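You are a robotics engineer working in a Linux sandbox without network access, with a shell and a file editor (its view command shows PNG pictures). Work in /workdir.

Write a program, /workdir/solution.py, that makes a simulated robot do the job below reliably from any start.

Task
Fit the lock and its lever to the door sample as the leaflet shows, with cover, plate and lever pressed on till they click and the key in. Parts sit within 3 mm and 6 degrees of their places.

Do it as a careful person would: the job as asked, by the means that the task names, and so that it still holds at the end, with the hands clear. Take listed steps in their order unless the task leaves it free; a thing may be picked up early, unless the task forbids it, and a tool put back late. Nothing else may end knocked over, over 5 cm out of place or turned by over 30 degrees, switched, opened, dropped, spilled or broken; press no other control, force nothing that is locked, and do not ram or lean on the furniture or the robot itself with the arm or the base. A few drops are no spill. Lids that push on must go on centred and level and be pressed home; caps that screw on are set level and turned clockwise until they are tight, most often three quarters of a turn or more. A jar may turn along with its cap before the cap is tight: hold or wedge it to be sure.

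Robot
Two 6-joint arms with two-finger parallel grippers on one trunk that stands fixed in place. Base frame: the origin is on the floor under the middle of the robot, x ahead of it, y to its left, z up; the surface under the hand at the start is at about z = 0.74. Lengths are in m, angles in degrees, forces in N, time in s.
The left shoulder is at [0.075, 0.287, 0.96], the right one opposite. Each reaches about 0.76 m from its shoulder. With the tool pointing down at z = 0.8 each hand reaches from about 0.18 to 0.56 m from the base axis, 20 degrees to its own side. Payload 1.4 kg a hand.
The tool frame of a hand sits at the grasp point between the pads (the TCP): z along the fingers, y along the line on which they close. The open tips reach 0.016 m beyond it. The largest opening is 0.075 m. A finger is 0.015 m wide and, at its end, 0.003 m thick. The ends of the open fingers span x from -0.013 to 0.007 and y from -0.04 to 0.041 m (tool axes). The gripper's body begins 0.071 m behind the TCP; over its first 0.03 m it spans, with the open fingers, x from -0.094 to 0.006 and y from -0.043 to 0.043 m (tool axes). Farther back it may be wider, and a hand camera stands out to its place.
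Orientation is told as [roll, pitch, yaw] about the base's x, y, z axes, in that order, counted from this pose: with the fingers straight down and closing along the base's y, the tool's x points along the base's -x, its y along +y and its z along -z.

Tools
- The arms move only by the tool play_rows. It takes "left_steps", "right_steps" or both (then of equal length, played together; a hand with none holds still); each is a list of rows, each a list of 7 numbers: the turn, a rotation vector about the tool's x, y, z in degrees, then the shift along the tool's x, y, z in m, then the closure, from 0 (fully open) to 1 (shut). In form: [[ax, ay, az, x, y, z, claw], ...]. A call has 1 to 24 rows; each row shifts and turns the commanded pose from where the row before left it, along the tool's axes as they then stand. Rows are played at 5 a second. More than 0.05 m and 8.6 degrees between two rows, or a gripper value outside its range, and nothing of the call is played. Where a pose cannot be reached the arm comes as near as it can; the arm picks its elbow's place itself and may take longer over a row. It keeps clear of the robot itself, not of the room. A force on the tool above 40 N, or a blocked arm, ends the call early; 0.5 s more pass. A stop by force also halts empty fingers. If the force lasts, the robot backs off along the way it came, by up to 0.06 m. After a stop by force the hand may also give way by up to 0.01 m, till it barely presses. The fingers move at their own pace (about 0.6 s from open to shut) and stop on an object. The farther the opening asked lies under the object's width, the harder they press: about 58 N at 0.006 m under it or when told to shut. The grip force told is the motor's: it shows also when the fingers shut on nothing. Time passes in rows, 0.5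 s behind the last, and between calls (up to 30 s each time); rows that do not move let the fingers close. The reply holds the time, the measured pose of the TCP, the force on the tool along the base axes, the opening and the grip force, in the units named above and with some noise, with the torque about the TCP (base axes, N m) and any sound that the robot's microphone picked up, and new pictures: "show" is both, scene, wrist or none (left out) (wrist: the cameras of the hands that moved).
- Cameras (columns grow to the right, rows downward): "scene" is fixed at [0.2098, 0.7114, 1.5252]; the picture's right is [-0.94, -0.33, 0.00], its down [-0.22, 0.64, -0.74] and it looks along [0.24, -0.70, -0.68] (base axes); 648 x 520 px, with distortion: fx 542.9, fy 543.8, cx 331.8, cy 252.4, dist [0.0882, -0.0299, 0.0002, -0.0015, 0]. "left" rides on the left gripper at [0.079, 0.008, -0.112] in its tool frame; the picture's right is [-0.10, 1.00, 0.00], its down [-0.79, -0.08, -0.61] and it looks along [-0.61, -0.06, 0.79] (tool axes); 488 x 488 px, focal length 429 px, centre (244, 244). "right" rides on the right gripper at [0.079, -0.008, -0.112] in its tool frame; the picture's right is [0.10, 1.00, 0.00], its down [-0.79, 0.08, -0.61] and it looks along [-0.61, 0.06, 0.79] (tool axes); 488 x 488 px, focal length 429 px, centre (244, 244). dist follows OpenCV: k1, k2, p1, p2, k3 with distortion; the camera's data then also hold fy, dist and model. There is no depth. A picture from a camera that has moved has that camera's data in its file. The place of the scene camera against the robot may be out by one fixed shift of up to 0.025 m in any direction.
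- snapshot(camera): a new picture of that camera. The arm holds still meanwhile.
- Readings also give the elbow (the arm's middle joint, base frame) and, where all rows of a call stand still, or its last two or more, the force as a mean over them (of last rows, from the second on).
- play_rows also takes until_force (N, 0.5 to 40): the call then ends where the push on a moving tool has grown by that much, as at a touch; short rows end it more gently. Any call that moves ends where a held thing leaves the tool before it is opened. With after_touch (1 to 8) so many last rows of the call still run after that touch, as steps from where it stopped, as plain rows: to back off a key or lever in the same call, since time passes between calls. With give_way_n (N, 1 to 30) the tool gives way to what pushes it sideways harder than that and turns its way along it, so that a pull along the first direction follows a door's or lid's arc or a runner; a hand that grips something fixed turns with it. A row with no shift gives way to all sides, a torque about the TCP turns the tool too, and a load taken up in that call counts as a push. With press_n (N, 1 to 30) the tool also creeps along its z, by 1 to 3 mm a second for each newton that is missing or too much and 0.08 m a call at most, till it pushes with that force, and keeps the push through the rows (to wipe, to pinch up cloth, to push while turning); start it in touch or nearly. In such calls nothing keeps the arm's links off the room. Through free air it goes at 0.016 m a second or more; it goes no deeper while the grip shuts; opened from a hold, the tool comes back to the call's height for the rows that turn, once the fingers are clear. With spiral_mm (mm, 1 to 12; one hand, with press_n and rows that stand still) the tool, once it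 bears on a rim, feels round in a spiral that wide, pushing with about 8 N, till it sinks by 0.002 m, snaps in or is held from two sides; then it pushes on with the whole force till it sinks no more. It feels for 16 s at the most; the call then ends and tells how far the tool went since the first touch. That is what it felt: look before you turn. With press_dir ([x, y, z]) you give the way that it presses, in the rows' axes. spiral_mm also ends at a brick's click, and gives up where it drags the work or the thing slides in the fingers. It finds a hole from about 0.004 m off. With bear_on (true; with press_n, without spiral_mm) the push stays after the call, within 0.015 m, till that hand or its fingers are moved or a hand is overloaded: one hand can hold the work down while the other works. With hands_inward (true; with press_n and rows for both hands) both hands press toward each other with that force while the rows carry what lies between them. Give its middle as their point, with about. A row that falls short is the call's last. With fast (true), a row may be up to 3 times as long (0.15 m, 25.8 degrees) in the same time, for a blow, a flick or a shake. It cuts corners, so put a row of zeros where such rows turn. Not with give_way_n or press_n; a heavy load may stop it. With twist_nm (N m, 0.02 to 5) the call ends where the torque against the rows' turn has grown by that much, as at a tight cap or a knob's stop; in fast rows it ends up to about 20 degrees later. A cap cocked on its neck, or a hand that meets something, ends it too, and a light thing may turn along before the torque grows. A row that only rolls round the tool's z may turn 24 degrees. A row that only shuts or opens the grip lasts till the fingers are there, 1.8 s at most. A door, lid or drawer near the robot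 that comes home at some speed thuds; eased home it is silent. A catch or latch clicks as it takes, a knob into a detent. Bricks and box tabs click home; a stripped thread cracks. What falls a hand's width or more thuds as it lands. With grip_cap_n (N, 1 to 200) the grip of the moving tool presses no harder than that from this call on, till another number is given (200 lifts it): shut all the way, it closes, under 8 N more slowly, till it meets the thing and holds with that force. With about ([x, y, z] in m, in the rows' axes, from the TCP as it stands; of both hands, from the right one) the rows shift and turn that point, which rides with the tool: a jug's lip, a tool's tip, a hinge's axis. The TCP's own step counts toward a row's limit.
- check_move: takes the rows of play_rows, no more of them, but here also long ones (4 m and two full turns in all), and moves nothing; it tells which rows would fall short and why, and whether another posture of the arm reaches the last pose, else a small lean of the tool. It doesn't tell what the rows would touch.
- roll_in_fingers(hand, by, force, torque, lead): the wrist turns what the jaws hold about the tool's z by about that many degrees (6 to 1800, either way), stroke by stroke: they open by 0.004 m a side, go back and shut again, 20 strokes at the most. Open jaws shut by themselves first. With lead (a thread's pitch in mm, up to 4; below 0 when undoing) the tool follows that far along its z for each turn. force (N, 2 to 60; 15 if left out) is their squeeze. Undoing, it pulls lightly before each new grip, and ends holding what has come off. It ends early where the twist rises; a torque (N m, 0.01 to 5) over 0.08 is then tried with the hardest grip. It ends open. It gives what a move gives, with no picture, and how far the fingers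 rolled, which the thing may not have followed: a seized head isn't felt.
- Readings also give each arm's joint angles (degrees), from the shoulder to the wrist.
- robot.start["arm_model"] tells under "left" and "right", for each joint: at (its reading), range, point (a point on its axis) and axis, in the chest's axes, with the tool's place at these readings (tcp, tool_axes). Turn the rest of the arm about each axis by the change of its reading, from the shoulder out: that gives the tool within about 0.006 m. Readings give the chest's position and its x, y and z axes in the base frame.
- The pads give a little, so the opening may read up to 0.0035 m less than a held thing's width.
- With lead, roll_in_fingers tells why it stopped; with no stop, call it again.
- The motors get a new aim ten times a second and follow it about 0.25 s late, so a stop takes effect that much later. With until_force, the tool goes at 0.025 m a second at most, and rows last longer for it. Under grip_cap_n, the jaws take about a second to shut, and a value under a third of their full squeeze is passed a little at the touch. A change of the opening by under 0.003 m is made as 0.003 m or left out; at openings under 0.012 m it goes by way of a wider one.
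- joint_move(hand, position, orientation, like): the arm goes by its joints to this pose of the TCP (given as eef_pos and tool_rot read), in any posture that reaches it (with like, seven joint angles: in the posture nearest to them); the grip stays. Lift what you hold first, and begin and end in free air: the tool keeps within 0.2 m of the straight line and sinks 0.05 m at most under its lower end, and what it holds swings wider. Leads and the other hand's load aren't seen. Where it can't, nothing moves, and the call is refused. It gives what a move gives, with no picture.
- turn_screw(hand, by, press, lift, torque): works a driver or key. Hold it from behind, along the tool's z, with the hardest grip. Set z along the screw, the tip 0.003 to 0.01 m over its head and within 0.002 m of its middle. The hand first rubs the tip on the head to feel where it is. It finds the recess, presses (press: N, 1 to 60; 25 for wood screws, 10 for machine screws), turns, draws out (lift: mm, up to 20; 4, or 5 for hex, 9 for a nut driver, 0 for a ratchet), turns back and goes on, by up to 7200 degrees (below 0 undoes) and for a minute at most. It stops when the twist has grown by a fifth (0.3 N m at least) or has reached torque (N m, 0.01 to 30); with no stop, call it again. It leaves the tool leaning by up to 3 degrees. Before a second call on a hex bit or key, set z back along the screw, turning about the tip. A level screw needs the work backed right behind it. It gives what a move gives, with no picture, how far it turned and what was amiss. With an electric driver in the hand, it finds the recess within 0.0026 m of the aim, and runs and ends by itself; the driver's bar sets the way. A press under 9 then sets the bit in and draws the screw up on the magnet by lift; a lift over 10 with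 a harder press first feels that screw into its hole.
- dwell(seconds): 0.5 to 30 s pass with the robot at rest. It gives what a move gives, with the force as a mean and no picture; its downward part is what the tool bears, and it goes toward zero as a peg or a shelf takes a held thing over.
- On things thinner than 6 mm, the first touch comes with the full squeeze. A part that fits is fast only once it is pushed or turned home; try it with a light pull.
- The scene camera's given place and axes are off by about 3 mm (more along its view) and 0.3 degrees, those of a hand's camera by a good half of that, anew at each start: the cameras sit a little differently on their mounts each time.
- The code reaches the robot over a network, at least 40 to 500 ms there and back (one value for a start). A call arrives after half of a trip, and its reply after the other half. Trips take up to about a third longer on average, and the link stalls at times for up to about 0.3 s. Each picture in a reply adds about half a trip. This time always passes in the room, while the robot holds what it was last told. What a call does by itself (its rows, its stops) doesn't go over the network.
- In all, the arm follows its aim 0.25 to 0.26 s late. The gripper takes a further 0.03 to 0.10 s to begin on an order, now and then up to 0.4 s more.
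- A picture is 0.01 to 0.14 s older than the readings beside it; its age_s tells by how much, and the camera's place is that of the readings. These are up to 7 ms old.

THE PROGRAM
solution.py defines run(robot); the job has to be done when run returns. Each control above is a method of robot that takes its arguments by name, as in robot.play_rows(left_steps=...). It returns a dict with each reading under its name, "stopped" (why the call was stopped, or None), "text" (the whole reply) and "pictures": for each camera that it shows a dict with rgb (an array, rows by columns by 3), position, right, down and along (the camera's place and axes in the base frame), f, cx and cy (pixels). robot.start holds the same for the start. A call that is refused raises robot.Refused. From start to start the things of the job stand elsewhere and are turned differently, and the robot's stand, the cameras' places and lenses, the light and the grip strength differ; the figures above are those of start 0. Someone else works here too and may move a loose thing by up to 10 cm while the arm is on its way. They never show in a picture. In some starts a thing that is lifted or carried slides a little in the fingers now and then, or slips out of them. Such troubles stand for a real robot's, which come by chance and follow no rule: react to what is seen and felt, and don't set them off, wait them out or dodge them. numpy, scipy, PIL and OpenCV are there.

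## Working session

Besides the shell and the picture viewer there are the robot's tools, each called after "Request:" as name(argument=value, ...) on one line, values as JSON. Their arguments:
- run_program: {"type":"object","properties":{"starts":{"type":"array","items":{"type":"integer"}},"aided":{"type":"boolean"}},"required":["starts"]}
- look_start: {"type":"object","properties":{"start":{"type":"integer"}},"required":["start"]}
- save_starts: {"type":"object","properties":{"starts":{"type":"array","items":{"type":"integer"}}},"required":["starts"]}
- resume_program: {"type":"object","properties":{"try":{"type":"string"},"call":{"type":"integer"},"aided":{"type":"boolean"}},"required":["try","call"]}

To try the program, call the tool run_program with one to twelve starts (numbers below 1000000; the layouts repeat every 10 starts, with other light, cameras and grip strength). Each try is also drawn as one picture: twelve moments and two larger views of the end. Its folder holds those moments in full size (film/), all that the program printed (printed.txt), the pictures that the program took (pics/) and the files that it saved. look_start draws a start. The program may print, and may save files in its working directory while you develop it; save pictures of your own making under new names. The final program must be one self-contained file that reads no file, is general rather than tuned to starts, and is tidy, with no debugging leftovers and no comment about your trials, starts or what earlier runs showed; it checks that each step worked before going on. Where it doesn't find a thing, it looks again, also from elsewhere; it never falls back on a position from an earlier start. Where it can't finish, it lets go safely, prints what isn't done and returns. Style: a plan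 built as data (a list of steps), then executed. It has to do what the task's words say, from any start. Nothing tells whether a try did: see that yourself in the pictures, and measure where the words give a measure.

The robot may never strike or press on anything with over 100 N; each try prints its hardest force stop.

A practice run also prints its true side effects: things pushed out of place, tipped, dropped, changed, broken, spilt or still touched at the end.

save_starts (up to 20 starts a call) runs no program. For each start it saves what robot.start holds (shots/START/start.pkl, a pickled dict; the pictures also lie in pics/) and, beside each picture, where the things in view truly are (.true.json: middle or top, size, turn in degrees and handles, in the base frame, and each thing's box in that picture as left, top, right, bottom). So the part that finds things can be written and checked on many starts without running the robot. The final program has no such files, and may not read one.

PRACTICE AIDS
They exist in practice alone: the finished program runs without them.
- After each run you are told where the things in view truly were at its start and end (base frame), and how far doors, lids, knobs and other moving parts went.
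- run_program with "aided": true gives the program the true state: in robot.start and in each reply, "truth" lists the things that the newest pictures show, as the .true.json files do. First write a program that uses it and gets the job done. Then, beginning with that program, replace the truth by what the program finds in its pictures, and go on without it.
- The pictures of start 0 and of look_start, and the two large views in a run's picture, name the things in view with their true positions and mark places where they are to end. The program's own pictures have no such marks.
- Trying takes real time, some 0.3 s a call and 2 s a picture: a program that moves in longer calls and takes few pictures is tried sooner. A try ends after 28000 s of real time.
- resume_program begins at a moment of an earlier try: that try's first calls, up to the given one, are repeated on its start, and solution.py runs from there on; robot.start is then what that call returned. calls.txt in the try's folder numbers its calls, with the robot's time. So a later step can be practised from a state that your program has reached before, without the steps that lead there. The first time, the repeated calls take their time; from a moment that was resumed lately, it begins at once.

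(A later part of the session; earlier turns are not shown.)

```bash
cd /workdir && cat src/a_geom.py src/b_shape.py src/c_models.py
```

```text
from copy import copy
from functools import lru_cache

import numpy as np
import cv2
from scipy.optimize import least_squares
from scipy.spatial import ConvexHull
from scipy.spatial.transform import Rotation

MM = 0.001
X, Y, Z = np.eye(3)


# ---------------------------------------------------------------- poses

def unit(v):
    v = np.asarray(v, float)
    return v / np.linalg.norm(v, axis=-1, keepdims=True)


def rot(vector):
    """The rotation matrix of a rotation vector in radians."""
    return cv2.Rodrigues(np.asarray(vector, float))[0]


def turn(axis, degrees):
    return rot(np.asarray(axis, float) * np.radians(degrees))


def rotvec(matrix):
    return Rotation.from_matrix(matrix[:3, :3]).as_rotvec()


def pose(place=(0, 0, 0), axes=None):
    result = np.eye(4)
    result[:3, 3] = place
    if axes is not None:
        result[:3, :3] = axes
    return result


def flat(x, y, z, yaw):
    return pose((x, y, z), turn(Z, yaw))


def inv(a):
    return pose(-a[:3, :3].T @ a[:3, 3], a[:3, :3].T)


def carry(a, points):
    return np.asarray(points, float) @ a[:3, :3].T + a[:3, 3]


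def nudge(six):
    """The pose of a small shift (first three) and turn (last three)."""
    return pose(six[:3], rot(six[3:6]))


def six_of(a):
    return np.r_[a[:3, 3], rotvec(a)]


def yaw_of(a):
    return np.degrees(np.arctan2(a[1, 0] - a[0, 1], a[0, 0] + a[1, 1]))


def tilt_of(a):
    return np.degrees(np.arccos(np.clip(a[2, 2], -1, 1)))


def wrap(degrees, period=360.0):
    return (degrees + period / 2) % period - period / 2


def shifted(a, by):
    return pose(a[:3, 3] + by, a[:3, :3])


def about(point, axes):
    """The pose that turns round a point given in millimetres."""
    return pose((np.eye(3) - axes) @ point * MM, axes)


def apart(a, b):
    """The distance and the angle in degrees between two poses."""
    return np.linalg.norm(a[:3, 3] - b[:3, 3]), np.degrees(np.linalg.norm(rotvec(inv(a) @ b)))


# ---------------------------------------------------------------- shapes

class Shape:
    """A rigid thing as sampled edges, round tubes and convex solids. It is built in millimetres.

    An edge sample holds its place, its direction, the normals of the two faces that meet there,
    a shade (1 where the inner side of a hole's rim is to be the darker one) and its rounding.
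    """

    def __init__(self):
        self.edges = np.zeros((0, 14))
        self.rounding = 0.0
        self.tubes = []
        self.solids = []
        self.cloud = np.zeros((0, 3))

    def samples(self, places, directions, first, second, shade=0):
        count = len(places)
        columns = [np.broadcast_to(v, (count, 3)) for v in (np.asarray(places) * MM, directions, first, second)]
        self.edges = np.vstack([self.edges, np.hstack(columns + [np.tile((shade, self.rounding * MM), (count, 1))])])

    def line(self, a, b, first, second=None, step=3.0, shade=0):
        a, b = np.array(a, float), np.array(b, float)
        count = max(2, int(np.linalg.norm(b - a) / step + 0.37))
        share = (np.arange(count) + 0.75) / (count + 0.5)
        self.samples(a + share[:, None] * (b - a), unit(b - a), first, first if second is None else second, shade)

    def arc(self, centre, radius, face, wall=False, span=(0, 360), step=2.0, shade=0):
        count = max(10, int(np.radians(span[1] - span[0]) * radius / step + 0.37))
        angles = np.radians(span[0] + (np.arange(count) + 0.5) / count * (span[1] - span[0]))
        out = np.c_[np.cos(angles), np.sin(angles), 0 * angles]
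        self.samples(centre + radius * out, np.cross(Z, out), face, out if wall else face, shade)

    def rim(self, points, face, step=3.0, shade=0, closed=True):
        """The rim of a hole or mark in a face, counter-clockwise as seen from outside."""
        for a, b in list(zip(points, points[1:] + points[:1]))[:None if closed else -1]:
            self.line(a, b, face, step=step, shade=shade)

    def keyhole(self, centre, radius, half_width, length, shade=1, step=1.5):
        """The rim of a cylinder's profile: a round end at the centre and a blade toward -y."""
        half = np.arcsin(half_width / radius)
        root = -radius * np.cos(half)
        self.arc(centre, radius, Z, span=(np.degrees(half) - 90, 270 - np.degrees(half)), step=step, shade=shade)
        outline = [(-half_width, root, 0), (-half_width, -length, 0), (half_width, -length, 0), (half_width, root, 0)]
        self.rim([np.add(centre, p) for p in outline], Z, step, shade, closed=False)

    def solid(self, points):
        points = np.array(points, float) * MM
        hull = ConvexHull(points)
        self.solids.append(hull.equations[np.unique(hull.equations.round(6), axis=0, return_index=True)[1]])
        ends = points[hull.simplices], points[np.roll(hull.simplices, 1, axis=1)]
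        cloud = np.linspace(*ends, 2 + int(np.ptp(points, axis=0).max() / 0.005)).reshape(-1, 3)
        cells = np.unique(np.round(cloud / 0.006).astype(int) @ (1, 1000, 1000000), return_index=True)[1]
        self.cloud = np.vstack([self.cloud, points, cloud[cells]])
        self.low, self.high = self.cloud.min(0), self.cloud.max(0)
        self.middle, self.radius = (self.low + self.high) / 2, np.linalg.norm(self.high - self.low) / 2

    def block(self, low, high):
        self.solid([(x, y, z) for x in (low[0], high[0]) for y in (low[1], high[1]) for z in (low[2], high[2])])

    def box(self, low, high, step=3.0, without=()):
        """A box with its edges, but for those that border on the faces named, as '-z'."""
        ends = np.array([low, high], float)
        for k in range(3):
            i, j = (k + 1) % 3, (k + 2) % 3
            for u in (0, 1):
                for v in (0, 1):
                    if "-+"[u] + "xyz"[i] in without or "-+"[v] + "xyz"[j] in without:
                        continue
                    a, b = ends.copy()
                    a[i] = b[i] = ends[u, i]
                    a[j] = b[j] = ends[v, j]
                    self.line(a, b, np.eye(3)[i] * (2 * u - 1), np.eye(3)[j] * (2 * v - 1), step)
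        self.block(low, high)

    def rod(self, a, b, radius, step=2.0, outline=True):
        a, b = np.array(a, float), np.array(b, float)
        axis = unit(b - a)
        u = unit(np.cross(axis, Y if abs(axis[1]) < 0.9 else X))
        angles = np.arange(20)[:, None] * np.pi / 10
        ring = radius * (np.cos(angles) * u + np.sin(angles) * np.cross(axis, u))
        self.solid(np.vstack([a + ring, b + ring]))
        if outline:
            count = max(2, int(np.linalg.norm(b - a) / step + 0.37))
            share = (np.arange(count)[:, None] + 0.75) / (count + 0.5)
            self.tubes.append(((a + share * (b - a)) * MM, axis, radius * MM))

    def disc(self, radius, height, rounding=0.0, step=2.5):
        """A disc that hangs below the origin, with a rounded upper edge."""
        self.rounding = rounding
        self.arc((0, 0, 0), radius, Z, wall=True, step=step)
        self.rounding = 0.0
        self.arc((0, 0, -height), radius, -Z, wall=True, step=step)
        self.rod((0, 0, -height), (0, 0, -rounding), radius)

    def unshaded(self):
        """A copy whose holes may look light or dark."""
        other = copy(self)
        other.edges = self.edges * (np.arange(14) != 12)
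        return other

    def seen_from(self, eye):
        """Places, directions and shades of the edges and outlines that face the eye."""
        places, directions, first, second = self.edges[:, :12].reshape(-1, 4, 3).transpose(1, 0, 2)
        sight = unit(eye - places)
        a, b = (sight * first).sum(1)[:, None], (sight * second).sum(1)[:, None]
        normals = np.where(a * b < 0, np.abs(b) * first + np.abs(a) * second, first + 0.35 * second)
        sharp = (first * second).sum(1, keepdims=True) > 0.5
        places = places + np.where(sharp, 0, self.edges[:, 13:] * (unit(normals) - first - second))
        parts = [np.c_[places, directions, self.edges[:, 12]][np.maximum(a, b)[:, 0] > 0.03]]
        for middles, axis, radius in self.tubes:
            across = eye - middles[0]
            across = across - axis * (across @ axis)
            ratio = radius / np.linalg.norm(across)
            if ratio < 0.9:
                for side in (-1, 1):
                    out = ratio * unit(across) + side * np.sqrt(1 - ratio ** 2) * np.cross(axis, unit(across))
                    parts.append(np.c_[middles + radius * out, np.tile(np.r_[axis, 0], (len(middles), 1))])
        return np.vstack(parts)

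    def hides(self, points, eye, grow=-0.15 * MM):
        """Which of the points lie behind or in this shape, as seen from the eye."""
        hidden = np.zeros(len(points), bool)
        for planes in self.solids:
            at_point = points @ planes[:, :3].T + planes[:, 3] - grow
            at_eye = planes[:, :3] @ eye + planes[:, 3] - grow
            with np.errstate(divide="ignore", invalid="ignore"):
                share = at_point / (at_point - at_eye)
            enters = np.where((at_point > 0) & (at_eye <= 0), share, 0).max(1)
            leaves = np.where((at_point <= 0) & (at_eye > 0), share, 1).min(1)
            hidden |= ~((at_point > 0) & (at_eye > 0)).any(1) & (enters < leaves)
        return hidden

    def distance(self, points, limit):
        """How far the nearest of the points is from this shape, or the limit if that is less."""
        near = points[((points > self.low - limit) & (points < self.high + limit)).all(1)]
        if not len(near):
            return limit
        return min(limit, *((near @ planes[:, :3].T + planes[:, 3]).max(1).min() for planes in self.solids))


def gap(first, first_place, second, second_place, limit=0.03):
    """The room between two shapes, up to a limit; below 0 where they overlap."""
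    between = inv(first_place) @ second_place
    if np.linalg.norm(carry(between, second.middle) - first.middle) > first.radius + second.radius + limit:
        return limit
    room = first.distance(carry(between, second.cloud), limit)
    return min(room, second.distance(carry(inv(between), first.cloud), limit))


# ---------------------------------------------------------------- the things of the job
# All share the axes of the door sample: x into the door from its edge, y from the keyhole
# toward the spindle, z up.

def door_shape():
    """Origin: the middle of the spindle hole in the upper face."""
    s = Shape()
    s.rounding = 0.8
    s.box((-55.05, -170, -39.8), (95, 110, -0.1), step=6)
    s.arc((0, 0, 0), 7.55, Z, shade=1, step=1.5)
    for x in (-19, 19):
        s.arc((x, 0, 0), 3.4, Z, shade=1, step=1.5)
    s.keyhole((0, -72, 0), 8.9, 5.5, 25.05)
    s.rim([(-55, 88.3, -30.3), (-55, -148.2, -30.3), (-55, -148.2, -9.6), (-55, 88.3, -9.6)], -X, 6)
    return s


def stand_shape():
    """The blocks and the base plate under the door sample, in the door's frame."""
    s = Shape()
    s.block((-60, -192, -66), (99, 133, -58))
    s.block((-55, -169, -58), (94, 110, -40))
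    return s


def rest_shape():
    """The lock's rest, in the frame of the lock that lies on it."""
    s = Shape()
    s.block((-47, -120, -31), (25, 60, -7.3))
    return s


def mortise_shape():
    """The mouth of the empty mortise, in the door's frame."""
    s = Shape()
    s.rim([(-51.8, 53, -12.4), (-51.8, 53, -27.5), (-51.8, -113, -27.5), (-51.8, -113, -12.4)],
          -X, 4, shade=1, closed=False)
    return s


def door_with_mortise():
    s = door_shape()
    s.edges = np.vstack([s.edges, mortise_shape().edges])
    s.solids.pop()
    s.block((-51.8, -169.7, -39.5), (94.7, 109.7, -0.2))
    s.block((-55, -169.7, -9.6), (-51.8, 109.7, -0.2))
    s.block((-55, -169.7, -39.5), (-51.8, 109.7, -30.3))
    return s


def lock_shape():
    """Origin: the middle of the square hole, halfway through the case."""
    s = Shape()
    s.box((-55, -147.5, -9.8), (-52, 87.5, 9.8), step=5)
    s.box((-52, -112.3, -7), (24.7, 52.3, 7), step=4, without=("-x",))
    s.keyhole((0, -72, 7), 8.9, 5.4, 24.9)
    s.arc((0, 0, 7), 10.6, Z)
    s.rim([(-4.2, -4.2, 7), (4.2, -4.2, 7), (4.2, 4.2, 7), (-4.2, 4.2, 7)], Z, 2, shade=1)
    s.rim([(-55.2, -59, -4.5), (-55.2, -94, -4.5), (-55.2, -94, 4.5), (-55.2, -59, 4.5)], -X, 2.5)
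    s.block((-66, 9, -6), (-55, 38, 6))
    angles = np.arange(10)[:, None] * np.pi / 5
    out = np.cos(angles) * Y + np.sin(angles) * Z
    for y in (73.7, -133.7):
        s.samples((-55.1, y, 0) + 2.8 * out, np.cross(-X, out), -X, -X, shade=1)
    return s


def holder_shape():
    """Origin: the middle of the upper face."""
    s = Shape()
    s.box((-70, -100, -29.5), (69.5, 99.7, 0), step=5)
    s.keyhole((-40, 25, 0), 9.1, 5.6, 25.2)
    return s


def cylinder_shape():
    """Origin: the mouth of the keyway."""
    s = Shape()
    outline = [(-5, -6.9), (-5, -21.5), (-2, -24.5), (2, -24.5), (5, -21.5), (5, -6.9)]
    sides = list(zip(outline, outline[1:]))
    normals = [unit((b[1] - a[1], a[0] - b[0], 0)) for a, b in sides]
    for z, face in ((0, Z), (-65.4, -Z)):
        s.arc((0, 0, z), 8.5, face, wall=True, span=(-54, 234), step=1.5)
        for (a, b), normal in zip(sides, normals):
            s.line((*a, z), (*b, z), face, normal, 1.5)
    for corner, first, second in zip(outline, normals[:1] + normals, normals + normals[-1:]):
        s.line((*corner, -65.4), (*corner, 0), first, second, 4)
    s.rod((0, 0, -65.4), (0, 0, 0), 8.5, step=3)
    s.solid([(*corner, z) for corner in outline for z in (0, -65.4)])
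    s.rim([(-2.1, -5.3, 0), (2.1, -5.3, 0), (2.1, 5.3, 0), (-2.1, 5.3, 0)], Z, 1.5)
    cam = [(-6.9, -28.8), (-16, -28.8), (-16, -37.6), (-6.9, -37.6)]
    for side in (-1, 1):
        s.rim([(5.05 * side, y, z) for y, z in cam[::side]], side * X, 1.5, shade=1)
    return s


def spindle_shape():
    """Origin: the middle of the upper end."""
    s = Shape()
    s.box((-4, -4, -90.3), (4, 4, -1.7), step=2.5, without=("-z", "+z"))
    for end, shoulder, face in ((0, -1.7, Z), (-92, -90.3, -Z)):
        for k in range(4):
            out, along = turn(Z, 90 * k)[:, :2].T
            s.line(4 * (out - along) + shoulder * Z, 4 * (out + along) + shoulder * Z, out, unit(out + face), 1.5)
            s.line(2.6 * (out - along) + end * Z, 2.6 * (out + along) + end * Z, face, unit(out + face), 1.5)
    return s


def rose_shape():
    """Origin: the middle of the upper face."""
    s = Shape()
    s.disc(24.9, 7.8)
    s.arc((0, 0, 0), 6.2, Z, step=1.5)
    for x in (-19, 19):
        s.rod((x, 0, -17), (x, 0, -7.8), 3, step=1.2)
    return s


def cover_shape():
    """Origin: the middle of the upper face."""
    s = Shape()
    s.disc(27, 8.9, 1.0)
    s.arc((0, 0, 0), 6.3, Z, shade=1, step=1.3)
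    return s


def plate_shape():
    """Origin: the middle of the upper face."""
    s = Shape()
    s.disc(27, 8.9, 1.0)
    s.keyhole((0, 8.1, 0), 9, 5.5, 25.2)
    return s


def lever_shape():
    """Origin: the mouth of the socket."""
    s = Shape()
    s.arc((0, 0, 0), 9.45, -Z, wall=True, step=1.5)
    s.rod((0, 0, 0), (0, 0, 37), 9.45)
    s.rod((14, 0, 50.5), (121, 0, 50.5), 9.45, step=3)
    s.rod((1, 0, 39), (12, 0, 49.5), 9.45, outline=False)
    return s


def key_shape():
    """Origin: the middle of the head's upper edge."""
    s = Shape()
    s.box((-2.6, -12.3, -22.5), (2.6, 12.3, -0.2), step=1.5)
    s.box((-1.2, -4.5, -54), (1.2, 4.5, -27), step=2, without=("-z", "+z"))
    return s


def finger_shape(opening, tips=True):
    """The fingers and the gripper's body in the tool frame, with edges near the tips."""
    s = Shape()
    for side in (-1, 1):
        def at(x, out, z):
            return x, side * (opening / MM / 2 + out), z
        s.line(at(7.05, 3.05, 13.2), at(7.05, 6.7, -7.3), X, step=1.5)
        s.line(at(7.3, 7.75, -13.3), at(7.3, 15.7, -32.3), X, step=1.5)
        s.line(at(6, 0.6, 16.1), at(6, 2.0, 16.1), X, step=0.5)
        s.line(at(3, 0, 14.45), at(-2, 0, 14.45), -side * Y, step=1.2)
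        s.line(at(-9, 0, 10.2), at(-36.2, 1.2, -21.3), -side * Y, step=3)
        waist = [at(-26, 0, -10), at(7, 0, -10), at(-26, 3, -10), at(7, 7.3, -10)]
        if tips:
            s.solid(waist + [at(7, 0, 16), at(-5, 0, 15), at(7, 2.6, 16), at(-5, 2.6, 15)])
        s.solid(waist + [at(7, 22, -47), at(7, 24, -66), at(7, 0, -66), at(-76, 0, -66), at(-76, 24, -66)])
        s.solid([at(x, out, z) for out in (0, 24) for x, z in ((-55, -48), (-94, -60), (-94, -72), (-55, -72))])
    s.block((-94, -43, -101), (9, 43, -64))
    return s


@lru_cache(maxsize=64)
def hand_shape(opening, tips=True):
    """The gripper with its camera and wrist, in the tool frame."""
    s = finger_shape(opening, tips)
    s.solid([(x, y, z) for y in (-22, 22) for x, z in ((89, -102), (67, -119), (84, -141), (106, -124))])
    s.rod((-12, 0, -138), (80, 0, -124), 14, outline=False)
    s.rod((-44, 0, -200), (-44, 0, -101), 33, outline=False)
    return s


@lru_cache(maxsize=64)
def forearm_shape():
    """Origin: the wrist's pitch joint; z runs toward the elbow."""
    s = Shape()
    s.rod((0, 0, -35), (0, 0, 250), 40, outline=False)
    return s


@lru_cache(maxsize=1)
def platform_shape():
    """The robot's own platform and post in the base frame, with the margin that the robot keeps."""
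    s = Shape()
    s.solid([(x, y, z) for y in (-480, 480) for x, z in ((60, 843), (166, 843), (166, 878), (152, 893), (60, 893))])
    s.block((-80, -50, 900), (20, 50, 1400))
    return s
```

```bash
cd /workdir && cat src/d_vision.py src/e_belief.py src/f_eyes.py
```

```text
# ---------------------------------------------------------------- pictures

class Picture:
    """A hand camera's picture with its edge strengths and the shapes that block part of it."""

    def __init__(self, data):
        self.rgb = data["rgb"]
        self.focal = data["f"]
        self.centre = np.array([data["cx"], data["cy"]]) - 0.5
        self.size = np.array(self.rgb.shape[1::-1])
        self.blockers = []
        self.smooth = cv2.GaussianBlur(self.rgb.astype(np.float32), (0, 0), 0.7)
        self.level = cv2.GaussianBlur(self.smooth.mean(2), (0, 0), 4) + 25
        dx, dy = (cv2.Sobel(self.smooth, -1, *k, scale=1 / 8) / self.level[..., None] for k in ((1, 0), (0, 1)))
        self.slopes = dx, dy
        self.faint = max(0.012, 1.6 * np.median(np.sqrt((dx * dx + dy * dy).sum(2))[:170]))
        self.fields = {}
        red, green, blue = np.log(cv2.GaussianBlur(self.smooth, (0, 0), 1) + 8).transpose(2, 0, 1)
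        warmth, yellow = red - blue, 1.5 * green - 0.5 * red - blue
        brass = (yellow > np.clip(np.median(yellow[:170]), 0.1, 0.22) + 0.15) & (self.level > 55)
        self.paints = {"grey": (warmth < np.clip(np.median(warmth[:170]), 0.27, 0.48) - 0.12) & (self.level > 70),
                       "brass": cv2.dilate(brass.astype(np.uint8), np.ones((5, 5), np.uint8)) > 0,
                       "any": np.ones(warmth.shape, bool)}

    def at(self, values, pixels):
        """The values under these pixels, with 0 outside the picture."""
        whole = np.clip(pixels + 0.5, 0, self.size - 1).astype(np.int32)
        return values[whole[..., 1], whole[..., 0]] * (np.abs(whole - pixels).max(-1) < 1)

    def pixels(self, points):
        return self.centre + self.focal * points[..., :2] / np.maximum(points[..., 2:], 0.01)

    def field(self, blur):
        """Per pixel: the edges' doubled direction and the way in which it gets brighter, both bounded."""
        if blur not in self.fields:
            dx, dy = self.slopes
            power = (dx * dx + dy * dy).sum(2) + (2 * self.faint) ** 2
            rise = 1 / np.sqrt(3 * (power + (4 * self.faint) ** 2))
            planes = [(dx * dx - dy * dy).sum(2) / power, 2 * (dx * dy).sum(2) / power,
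                      dx.sum(2) * rise, dy.sum(2) * rise]
            self.fields[blur] = cv2.GaussianBlur(np.dstack(planes).astype(np.float32), (0, 0), blur)
        return self.fields[blur]

    def unblocked(self, points, blockers=()):
        """Which points, given in the camera's frame, are in the picture and not behind something."""
        pixels = self.pixels(points)
        free = (points[:, 2] > 0.03) & (pixels > 3).all(1) & (pixels < self.size - 4).all(1)
        for shape, place, grow in [*self.blockers, *blockers]:
            back = inv(place)
            free[free] = ~shape.hides(carry(back, points[free]), back[:3, 3], grow)
        return free

    def project(self, shape, place, blockers=(), clip=True):
        """Points, pixels, edge normals and shades of a shape that stands at `place` in the camera's frame."""
        eye = inv(place)[:3, 3]
        edges = shape.seen_from(eye)
        total = ~shape.hides(edges[:, :3], eye)
        edges = edges[total]
        if clip:
            edges = edges[self.unblocked(carry(place, edges[:, :3]), blockers)]
        pixels = self.pixels(carry(place, edges[:, :3]))
        along = unit(self.pixels(carry(place, edges[:, :3] + 1e-4 * edges[:, 3:6])) - pixels + 1e-12)
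        return edges[:, :3], pixels, np.c_[along[:, 1], -along[:, 0]], edges[:, 6]

    def crossings(self, pixels, normals, shades, reach, most=5):
        """Offsets and strengths of the strongest edges that lie across each normal, within reach."""
        steps = np.arange(-reach - 1, reach + 1.01, 0.5)
        along = np.c_[-normals[:, 1], normals[:, 0]]
        profile = 0
        for k in (-1.5, 0, 1.5):
            grid = ((pixels + k * along)[:, None] + steps[None, :, None] * normals[:, None]).astype(np.float32)
            profile = profile + cv2.remap(self.smooth, grid, None, cv2.INTER_CUBIC, borderMode=cv2.BORDER_REPLICATE)
        level = self.level[pixels[:, 1].astype(int), pixels[:, 0].astype(int)]
        slope = (profile[:, 2:] - profile[:, :-2]) / (3 * level[:, None, None])
        size = np.linalg.norm(slope, axis=2)
        before, here, after = size[:, :-2], size[:, 1:-1], size[:, 2:]
        peak = (here > after) & (here >= before) & ~((shades[:, None] > 0) & (slope[:, 1:-1].sum(2) > 0))
        offsets = steps[2:-2] + 0.25 * (before - after) / np.minimum(before - 2 * here + after, -1e-9)
        order = np.argsort(-here * peak, axis=1)[:, :most]
        here, peak, offsets = (np.take_along_axis(v, order, 1) for v in (here, peak, offsets))
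        strength = peak * here ** 2 / (here ** 2 + (1.5 * self.faint) ** 2) * (0.75 + 0.25 * here / (here + 0.1))
        return np.where(peak, offsets, 0), strength


class Fit:
    """Where a shape stands in a camera's frame, how well its edges agree, and what they tell."""

    def __init__(self, place, matches=(), shades=(), information=np.zeros((6, 6)), pull=np.zeros(6), depth_error=0 * Z):
        self.place, self.count = place, len(matches)
        self.quality = np.mean(matches) if self.count else 0.0
        holes = np.compress(shades, matches)
        self.holes = holes.mean() if len(holes) >= 10 else None
        noise = spread(0.12, 0.06) + np.pad(np.outer(depth_error, depth_error), (0, 3))
        temper = np.linalg.inv(np.eye(6) + information @ noise)
        self.information, self.pull = temper @ information, temper @ pull

    def good(self, quality=0.42, count=30):
        return self.quality >= quality and self.count >= count

    def __repr__(self):
        return "%.2f/%d" % (self.quality, self.count) + ("" if self.holes is None else "/%.2f" % self.holes)


def pixel_slopes(picture, place, points, normals):
    """How far each edge point moves along its normal as the shape shifts and turns in its own frame."""
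    seen = carry(place, points)
    pull = picture.focal / seen[:, 2:] * np.c_[normals, -(normals * seen[:, :2]).sum(1) / seen[:, 2]]
    pull = pull @ place[:3, :3]
    return np.c_[pull, np.cross(points, pull)]


def refine(picture, shape, start, expected, stiffness, blockers=(), reach=6.0):
    """Draws a shape onto the picture's edges, first loosely, then tightly, held by a prior pose."""
    place = start
    for reach, widths in ((reach, np.geomspace(reach / 2, 1.0, 6)), (3.0, (1.0, 0.8, 0.6, 0.5, 0.5))):
        points, pixels, normals, shades = picture.project(shape, place, blockers)
        if len(points) < 8:
            return Fit(place)
        offsets, strength = picture.crossings(pixels, normals, shades, reach)
        for width in widths:
            misses = offsets - ((picture.pixels(carry(place, points)) - pixels) * normals).sum(1)[:, None]
            likely = strength * np.exp(-0.5 * (misses / width) ** 2)
            share = likely / (likely.sum(1, keepdims=True) + 0.12)
            slopes = pixel_slopes(picture, place, points, normals)
            scale = 1 / (2.0 * width) ** 2
            information = scale * (slopes.T * share.sum(1)) @ slopes
            pull = scale * slopes.T @ (share * misses).sum(1) - stiffness @ six_of(inv(expected) @ place)
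            place = place @ nudge(np.linalg.solve(information + stiffness, pull))
    matches = (strength * np.exp(-0.5 * (misses / 0.7) ** 2)).max(1)
    depth_error = (points.mean(0) - inv(place)[:3, 3]) * 0.3 / np.linalg.norm(pixels.std(0))
    return Fit(place, matches, shades, information, stiffness @ six_of(inv(expected) @ place), depth_error)


def spread(shift_mm, turn_degrees):
    """The covariance of a pose with these standard deviations along and about its axes."""
    return np.diag(np.r_[np.broadcast_to(shift_mm, 3) * MM, np.radians(np.broadcast_to(turn_degrees, 3))] ** 2)


def agreement(picture, blur, pixels, normals, shades, free):
    """The mean agreement of edge samples with the picture, for many placings at once."""
    columns, rows = (np.clip(pixels[..., k] + 0.5, 0, picture.size[k] - 1).astype(np.int32) for k in (0, 1))
    nx, ny = normals[..., 0], normals[..., 1]
    weights = np.stack([nx * nx - ny * ny, 2 * nx * ny, -1.5 * nx * shades, -1.5 * ny * shades], -1)
    values = np.einsum("...k,...k->...", picture.field(blur)[rows, columns], weights.astype(np.float32))
    visible = picture.at(free, pixels)
    return (values * visible).sum(-1) / np.maximum(visible.sum(-1), 0.7 * len(shades))


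def fit_near(picture, shape, expected, covariance, blockers=(), tries=4):
    """The best fit of a shape near an expected pose. Starts are drawn from the pose's covariance."""
    stiffness = np.linalg.inv(covariance)
    points, pixels, normals, shades = picture.project(shape, expected, blockers)
    if len(points) < 8:
        return Fit(expected)
    slopes = pixel_slopes(picture, expected, points, normals)
    reach = np.sqrt(np.mean(np.einsum("ij,jk,ik->i", slopes, covariance, slopes)))
    starts = [expected]
    if reach > 1.5:
        keep = slice(None, None, max(1, len(points) // 110))
        random = np.random.default_rng(0)
        root = np.linalg.cholesky(covariance)
        draws, free = np.zeros((1, 6)), np.ones(picture.size[::-1], bool)
        for size, blur in ((1.2, 3.0), (0.5, 2.0), (0.25, 1.2), (0.12, 1.2)):
            draws = np.repeat(draws, 900 // len(draws), 0)
            draws = draws + size * random.normal(size=draws.shape)
            moves = draws @ root.T
            moved = points[keep] @ Rotation.from_rotvec(moves[:, 3:]).as_matrix().transpose(0, 2, 1) + moves[:, None, :3]
            score = agreement(picture, blur, picture.pixels(carry(expected, moved)), normals[keep], shades[keep], free)
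            draws = draws[np.argsort(0.001 * (draws ** 2).sum(1) - score)[:15]]
        starts += [expected @ nudge(root @ draw) for draw in draws[:tries - 1]]
    fits = [refine(picture, shape, start, expected, stiffness, blockers, np.clip(2 * reach, 3, 7) if k == 0 else 4.0)
            for k, start in enumerate(starts)]

    def merit(fit):
        off = six_of(inv(expected) @ fit.place)
        return fit.quality * min(1, fit.count / (0.8 * len(points))) - 0.002 * off @ stiffness @ off
    return max(fits, key=merit)


def sweep(picture, camera, kind, area, most=4):
    """Likely poses on the table of a kind of thing, anywhere in the area (x0, x1, y0, y1)."""
    rows, columns = np.mgrid[0:picture.size[1]:4, 0:picture.size[0]:4] + 2.0
    rays = np.c_[(np.c_[columns.ravel(), rows.ravel()] - picture.centre) / picture.focal, np.ones(rows.size)]
    free = picture.unblocked(0.2 * rays).reshape(rows.shape).repeat(4, 0).repeat(4, 1)
    back = inv(camera)
    tile = 20 * kind.step
    grid = np.stack(np.meshgrid(*[(np.arange(20) - 9.5) * kind.step] * 2, [0.0]), -1).reshape(-1, 3)
    found = []
    for x in np.arange(area[0] + tile / 2, area[1] + tile / 2, tile):
        for y in np.arange(area[2] + tile / 2, area[3] + tile / 2, tile):
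            probes = carry(back, grid[:, None] + carry(kind.resting, kind.probes) + (x, y, 0))
            fitting = picture.at(picture.paints[kind.paint] & free, picture.pixels(probes)).mean(1) >= 0.7
            if not fitting.any():
                continue
            offsets = grid[fitting]
            blur = float(np.clip(np.round(kind.step * picture.focal / probes[..., 2].mean() * 1.2) / 2, 1, 4))
            for yaw in kind.yaws:
                place = flat(x, y, 0, yaw) @ kind.resting
                points, _, normals, shades = picture.project(kind.shape, back @ place, clip=False)
                keep = slice(None, None, max(1, len(points) // 70))
                seen = carry(back @ place, points[keep])[None] + (offsets @ back[:3, :3].T)[:, None]
                score = agreement(picture, blur, picture.pixels(seen), normals[keep], shades[keep], free)
                found.append((score.max() * np.sqrt(blur), shifted(place, offsets[score.argmax()])))
    found.sort(key=lambda entry: -entry[0])
    best = []
    for _, place in found[:60]:
        if len(best) < most and all(np.dot(apart(place, other), (100, 0.05)) > 1.2 for other in best):
            best.append(place)
    return best


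# ---------------------------------------------------------------- arms and beliefs

HANDS = ("left", "right")
TABLE = 0.74
STIFFNESS = np.array([80, 80, 80, 10, 10, 10.0])
FLEX = 1 / 12


def read_pose(reply, hand):
    axes = Rotation.from_euler("xyz", reply[hand + "_tool_rot"], degrees=True).as_matrix()
    return pose(reply[hand + "_eef_pos"], axes @ np.diag([-1.0, 1, -1]))


def camera_pose(data):
    return pose(data["position"], Rotation.from_matrix(np.c_[data["right"], data["down"], data["along"]]).as_matrix())


class Chain:
    """An arm's geometry: a swivel, three parallel joints, and two wrist joints whose axes meet."""

    def __init__(self, start, hand):
        model, moving = start["arm_model"][hand], [0, 1, 3, 4, 5, 6]
        at, points, axes = (np.array(model[key], float)[moving] for key in ("at", "point", "axis"))
        self.limits = np.array(model["range"], float)[moving]
        self.limits[0] = np.sort(-axes[0, 2] * self.limits[0])
        self.base = start["chest position"] + np.r_[points[0, :2], points[1, 2]]
        self.shoulder = np.linalg.norm(points[1, :2] - points[0, :2])
        wrist = points[4] + axes[4] * ((points[5] - points[4]) @ axes[4])
        self.lengths = np.linalg.norm(np.diff([*points[1:4], wrist], axis=0), axis=1)
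        forearm = (points[3] - points[2]) @ turn(Z, axes[0, 2] * at[0])
        self.bend = np.degrees(np.arctan2(forearm[0], forearm[2])) - at[1] - at[2]
        self.tip = np.array(model["tool_axes"]) @ (model["tcp"] - wrist)

    def links(self, q):
        """The tool's pose, and for each joint a point on its axis and that axis."""
        swivel = turn(Z, -q[0])
        angles = np.radians(np.cumsum(q[1:4]) + (0, self.bend, 0))
        steps = self.lengths[:, None] * (np.sin(angles)[:, None] * swivel[:, 0] + np.cos(angles)[:, None] * Z)
        points = self.base + np.cumsum([0 * Z, self.shoulder * swivel[:, 0], *steps, 0 * Z], axis=0)
        pitched = swivel @ rot(Y * angles[2])
        axes = pitched @ turn(X, 90 - q[4]) @ turn(Z, -q[5])
        lines = np.array([-Z, *[swivel[:, 1]] * 3, -pitched[:, 0], -axes[:, 2]])
        return pose(points[5] + axes @ self.tip, axes), points, lines

    def tool(self, q):
        return self.links(q)[0]

    def own_weight(self, q):
        """The torques that the arm's own weight puts on its joints."""
        tool, points, lines = self.links(q)
        middles = [*(points[1:4] + points[2:5]) / 2, carry(tool, (-0.03, 0, -0.1))]
        return sum(np.cross(lines, middle - points) @ -Z * weight * (np.arange(6) < joints)
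                   for middle, weight, joints in zip(middles, (9.8, 8.8, 4.9, 8.8), (2, 3, 4, 6)))

    def slopes(self, q):
        """How the tool shifts and turns in its own frame per radian of each joint."""
        tool, points, lines = self.links(q)
        return np.c_[np.cross(lines, tool[:3, 3] - points) @ tool[:3, :3], lines @ tool[:3, :3]].T

    def joints(self, tool):
        """The joint angles for a tool pose. Out of reach, the elbow's angle lies below its range."""
        wrist = tool[:3, 3] - tool[:3, :3] @ self.tip - self.base
        swivel = -np.degrees(np.arctan2(wrist[1], wrist[0]))
        axes = turn(Z, swivel) @ tool[:3, :3]
        pitch = np.arctan2(axes[0, 2], axes[2, 2]) % (2 * np.pi)
        out = np.hypot(*wrist[:2]) - self.shoulder - self.lengths[2] * np.sin(pitch)
        up = wrist[2] - self.lengths[2] * np.cos(pitch)
        upper, lower = self.lengths[:2]
        cosine = (out ** 2 + up ** 2 - upper ** 2 - lower ** 2) / (2 * upper * lower)
        elbow = np.arccos(np.clip(cosine, -1, 1)) - 10 * max(cosine - 1, 0) - (cosine > 1)
        lift = np.arctan2(out, up) - np.arctan2(lower * np.sin(elbow), upper + lower * np.cos(elbow))
        side, roll = np.arcsin(np.clip(-axes[1, 2], -1, 1)), np.arctan2(axes[1, 0], axes[1, 1])
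        q = np.degrees([0, lift, elbow, pitch - lift - elbow, -side, -roll])
        return q + (swivel, 0, -self.bend, self.bend, 90, 0)

    def margin(self, q):
        """Degrees left to the nearest joint limit; a nearly straight elbow counts as one."""
        return min((q - self.limits[:, 0]).min(), (self.limits[:, 1] - q).min(), (q[2] + self.bend - 22) / 2)


def adjoint(a):
    """Carries a small shift and turn from the frame `a` to the frame that it is given in."""
    result = np.kron(np.eye(2), a[:3, :3])
    result[:3, 3:] = np.cross(a[:3, 3], a[:3, :3].T).T
    return result


class Belief:
    """A Kalman filter over the arms' errors and a tree of poses: cameras and things hang on parents.

    Each arm has a lasting error per joint and a passing one, which fades as the arm moves. Beyond
    what the motors read, the links have backlash and flex by a share of what the motors give.
    """

    LASTING = np.radians([1.0, 1.5, 1.5, 2.5, 2.5, 2.5])
    PASSING = np.radians([0.07, 0.07, 0.08, 0.13, 0.13, 0.13])
    BACKLASH = np.array([0.12, 0.02, 0, 0, 0.05, 0.02])

    def __init__(self, start):
        self.chains = {hand: Chain(start, hand) for hand in HANDS}
        self.q, self.errors, self.mounts, self.parent, self.local, self.slot = {}, {}, {}, {}, {}, {}
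        self.cov = np.zeros((0, 0))
        self.give = {hand: np.zeros(6) for hand in HANDS}
        for hand in HANDS:
            self.q[hand] = self.chains[hand].joints(read_pose(start, hand))
            self.errors[hand] = np.zeros(12)
            self.extend(hand, np.diag(np.r_[self.LASTING, self.PASSING] ** 2))
            self.mounts[hand] = inv(read_pose(start, hand)) @ camera_pose(start["pictures"][hand])
            self.put(hand + " camera", hand, self.mounts[hand], spread((1.6, 1.6, 3), 0.2))

    def extend(self, name, cov):
        self.slot[name] = slice(len(self.cov), len(self.cov) + len(cov))
        self.cov = np.pad(self.cov, (0, len(cov)))
        self.cov[self.slot[name], self.slot[name]] = cov

    def put(self, name, parent, local, cov):
        """Forgets what was known of a thing and sets it anew."""
        if name not in self.slot:
            self.extend(name, cov)
        rows = self.slot[name]
        self.cov[rows], self.cov[:, rows] = 0, 0
        self.cov[rows, rows] = cov
        self.parent[name], self.local[name] = parent, local

    def loosen(self, name, cov):
        self.cov[self.slot[name], self.slot[name]] += cov

    def hang(self, name, parent):
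        """Gives a thing another parent where it stands."""
        self.local[name], slopes = self.between(parent, name)
        change = np.eye(len(self.cov))
        change[self.slot[name]] = slopes
        self.cov = change @ self.cov @ change.T
        self.parent[name] = parent

    def moved(self, hand, read, trail=0.0):
        """Takes in a new reading of the tool's pose; `trail` tells from which side the joints came."""
        q, before = self.chains[hand].joints(read), self.q[hand]
        q = np.clip(np.where(np.abs(q - before) > 1, q - trail, before), q - self.BACKLASH, q + self.BACKLASH)
        way = np.abs(q - before).max()
        keep = np.exp(-(way / 25) ** 0.7) if way > 0.1 else 1.0
        scale = np.ones(len(self.cov))
        scale[self.slot[hand]][6:] = keep
        self.cov *= np.outer(scale, scale)
        self.loosen(hand, np.diag(np.r_[self.PASSING ** 2 * way / 400, self.PASSING ** 2 * (1 - keep ** 2)]))
        self.errors[hand][6:] *= keep
        self.q[hand] = q

    def offsets(self, hand, q):
        """True less read joint angles in degrees, for an unloaded arm at about these joints."""
        return np.degrees(self.errors[hand][:6] + self.errors[hand][6:] + FLEX * self.chains[hand].own_weight(q) / STIFFNESS)

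    def joints(self, hand):
        return self.q[hand] + self.offsets(hand, self.q[hand]) - FLEX * self.give[hand]

    def place(self, name):
        if name in HANDS:
            return self.chains[name].tool(self.joints(name))
        return np.eye(4) if name == "room" else self.place(self.parent[name]) @ self.local[name]

    def slopes(self, name):
        result = np.zeros((6, len(self.cov)))
        if name in HANDS:
            result[:, self.slot[name]] = np.tile(self.chains[name].slopes(self.joints(name)), 2)
        elif name != "room":
            result = adjoint(inv(self.local[name])) @ self.slopes(self.parent[name])
            result[:, self.slot[name]] += np.eye(6)
        return result

    def between(self, frame, name):
        """A thing's pose in another's frame, and its slopes with respect to the filter's state."""
        place = inv(self.place(frame)) @ self.place(name)
        return place, self.slopes(name) - adjoint(inv(place)) @ self.slopes(frame)

    def expect(self, frame, name):
        place, slopes = self.between(frame, name)
        return place, slopes @ self.cov @ slopes.T

    def learn(self, frame, name, place, information, pull=np.zeros(6)):
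        """Takes in a measured pose of a thing in a frame; `pull` is the evidence's slope at that pose."""
        total = np.zeros(len(self.cov))
        for _ in range(3):
            now, slopes = self.between(frame, name)
            gain = self.cov @ slopes.T @ np.linalg.inv(np.eye(6) + information @ slopes @ self.cov @ slopes.T)
            step = gain @ (pull + information @ (six_of(inv(now) @ place) + slopes @ total)) - total
            total += step
            for key, rows in self.slot.items():
                if key in HANDS:
                    self.errors[key] += step[rows]
                else:
                    self.local[key] = self.local[key] @ nudge(step[rows])
        self.cov -= gain @ information @ slopes @ self.cov
        self.cov = (self.cov + self.cov.T) / 2

    def surprise(self, frame, name, fit):
        """The squared number of standard deviations by which a fit departs from what was expected."""
        now, cov = self.expect(frame, name)
        pull = fit.pull + fit.information @ six_of(inv(now) @ fit.place)
        information = fit.information + np.linalg.inv(spread(300, 100))
        return pull @ np.linalg.solve(information + information @ cov @ information, pull)


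# ---------------------------------------------------------------- finding and following things

class Kind:
    """A thing that rests on the table: its shape and height, and how it is looked for."""

    def __init__(self, shape, height, yaws=(0,), step=0.002, paint="any", probes=((0, 0, 0),), least=(0.6, 90)):
        self.shape, self.resting, self.yaws, self.step = shape, pose(height * MM * Z), yaws, step
        self.paint, self.probes, self.least = paint, np.array(probes) * MM, least


def kinds():
    ring = [(21, 0, 0), (0, 21, 0), (-21, 0, 0), (0, -21, 0)]
    return {
        "door": Kind(door_with_mortise(), 65.5, range(-20, 21, 4), 0.004, least=(0.6, 250)),
        "holder": Kind(holder_shape(), 30, range(-48, 49, 4), 0.004, least=(0.62, 150)),
        "lock": Kind(lock_shape(), 31, range(-48, 49, 4), 0.004, "grey", [(-10, -35, 7)], (0.62, 220)),
        "cylinder": Kind(cylinder_shape(), 68, range(0, 360, 20), 0.002, "brass", [(0, 0, -5), (0, 0, -30)], (0.56, 100)),
        "plate": Kind(plate_shape(), 8.9, range(0, 360, 20), 0.002, "grey", ring, (0.7, 110)),
        "cover": Kind(cover_shape(), 8.9, (0,), 0.002, "grey", ring, (0.74, 90)),
    }


BENCH = (0.16, 0.78, -0.64, 0.64)


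class Eyes:
    """Fits the things' shapes to the hand cameras' pictures and keeps the belief up to date."""

    def __init__(self, start):
        self.belief = Belief(start)
        self.kinds = kinds()
        self.shapes = {}
        self.opening = {hand: start[hand + "_gripper_width"] for hand in HANDS}
        self.belief.put("table", "room", pose(TABLE * Z), spread((0, 0, 3), (0.3, 0.8, 0)))
        self.add("platform", platform_shape(), "room", np.eye(4), spread(0, 0))

    def open_picture(self, hand, data):
        picture = Picture(data)
        picture.hand, picture.camera = hand, hand + " camera"
        picture.read = camera_pose(data) @ inv(self.belief.mounts[hand])
        picture.blockers = [(finger_shape(self.opening[hand]), inv(self.belief.local[picture.camera]), 1.5 * MM)]
        self.belief.moved(hand, picture.read)
        return picture

    def blockers(self, picture, name):
        back = inv(self.belief.place(picture.camera))
        other = HANDS[picture.hand == "left"]
        found = [(shape, back @ self.belief.place(key), -0.6 * MM) for key, shape in self.shapes.items() if key != name]
        return found + [(hand_shape(round(self.opening[other] / 0.002) * 0.002), back @ self.belief.place(other), 2 * MM)]

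    def see_fingers(self, picture):
        """Learns from the fingers' edges how the camera sits on its hand."""
        shape = finger_shape(self.opening[picture.hand])
        shape.solids = []
        blockers, picture.blockers = picture.blockers, []
        expected, cov = self.belief.expect(picture.camera, picture.hand)
        fit = fit_near(picture, shape, expected, 2 * cov + spread(0.3, 0.05), tries=8)
        picture.blockers = blockers
        if fit.good(0.68):
            self.belief.learn(picture.camera, picture.hand, fit.place, fit.information, fit.pull)
        return fit

    def see(self, picture, name, doubts=(spread(0.5, 0.3),), quality=0.45, count=30):
        """Fits a thing near where it is believed to be, with growing doubts about that.

        Gives the fit, or None if the thing isn't seen there.
        """
        expected, cov = self.belief.expect(picture.camera, name)
        shape, blockers = self.shapes[name], self.blockers(picture, name)
        if len(picture.project(shape, expected, blockers)[0]) < 0.8 * count:
            return None
        fit = Fit(expected)
        for wider in doubts:
            other = fit_near(picture, shape, expected, 2 * cov + wider, blockers, 4 if wider is doubts[0] else 7)
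            if other.count >= 0.7 * fit.count and other.quality > fit.quality + 0.06:
                fit, doubt = other, wider
            if fit.good(0.68, count):
                break
        surprise = self.belief.surprise(picture.camera, name, fit)
        note(picture, name, fit, surprise)
        if not fit.good(quality, count):
            return None
        if surprise > 30 or doubt is not doubts[0]:
            self.belief.loosen(name, doubt)
        self.belief.learn(picture.camera, name, fit.place, fit.information, fit.pull)
        return fit

    def candidates(self, picture, name, area=BENCH):
        """Fits of a thing at the likeliest places on the table, best first."""
        kind = self.kinds[name]
        table, cov = self.belief.expect(picture.camera, "table")
        found = []
        for place in sweep(picture, inv(table), kind, area):
            spin = 0.5 * (kind.yaws[1] - kind.yaws[0]) if len(kind.yaws) > 1 else 0.1
            slopes = adjoint(inv(place))
            slopes[[0, 1, 5]] = 0
            doubt = slopes @ cov @ slopes.T + spread((kind.step / MM, kind.step / MM, 1), (0.3, 0.3, spin))
            doubt += np.linalg.norm(doubt[2, 2]) * np.diag([0.5, 0.5, 0, 0, 0, 0])
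            found.append(fit_near(picture, kind.shape, table @ place, doubt, self.blockers(picture, name)))
        found.sort(key=lambda fit: -fit.quality * min(1, fit.count / 80))
        if found and found[0].good(0.35):
            doubt = spread(1.5, (1, 1, spin / 2) if kind.step > 0.003 else (0.2, 0.2, spin / 2))
            again = fit_near(picture, kind.shape, found[0].place, doubt, self.blockers(picture, name), tries=6)
            if again.quality > found[0].quality + 0.02:
                found[0] = again
        return found

    def convincing(self, name, fit):
        holes = name == "cylinder" or (fit.holes or 0) > 0.66
        return fit.good(*self.kinds[name].least) and holes

    def add(self, name, shape, parent, local, cov):
        self.belief.put(name, parent, local, cov)
        self.shapes[name] = shape

    def settle(self, picture, name, fit):
        """Takes a fit as the first sight of a thing that rests on the table."""
        kind = self.kinds[name]
        place = self.belief.between("table", picture.camera)[0] @ fit.place
        resting = flat(*place[:2, 3], 0, yaw_of(place)) @ kind.resting
        self.add(name, kind.shape, "table", resting, spread((40, 40, 1.5 if name == "door" else 0.4), (0.1, 0.1, 5)))
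        self.belief.learn(picture.camera, name, fit.place, fit.information, fit.pull)


def note(*what):
    pass
```

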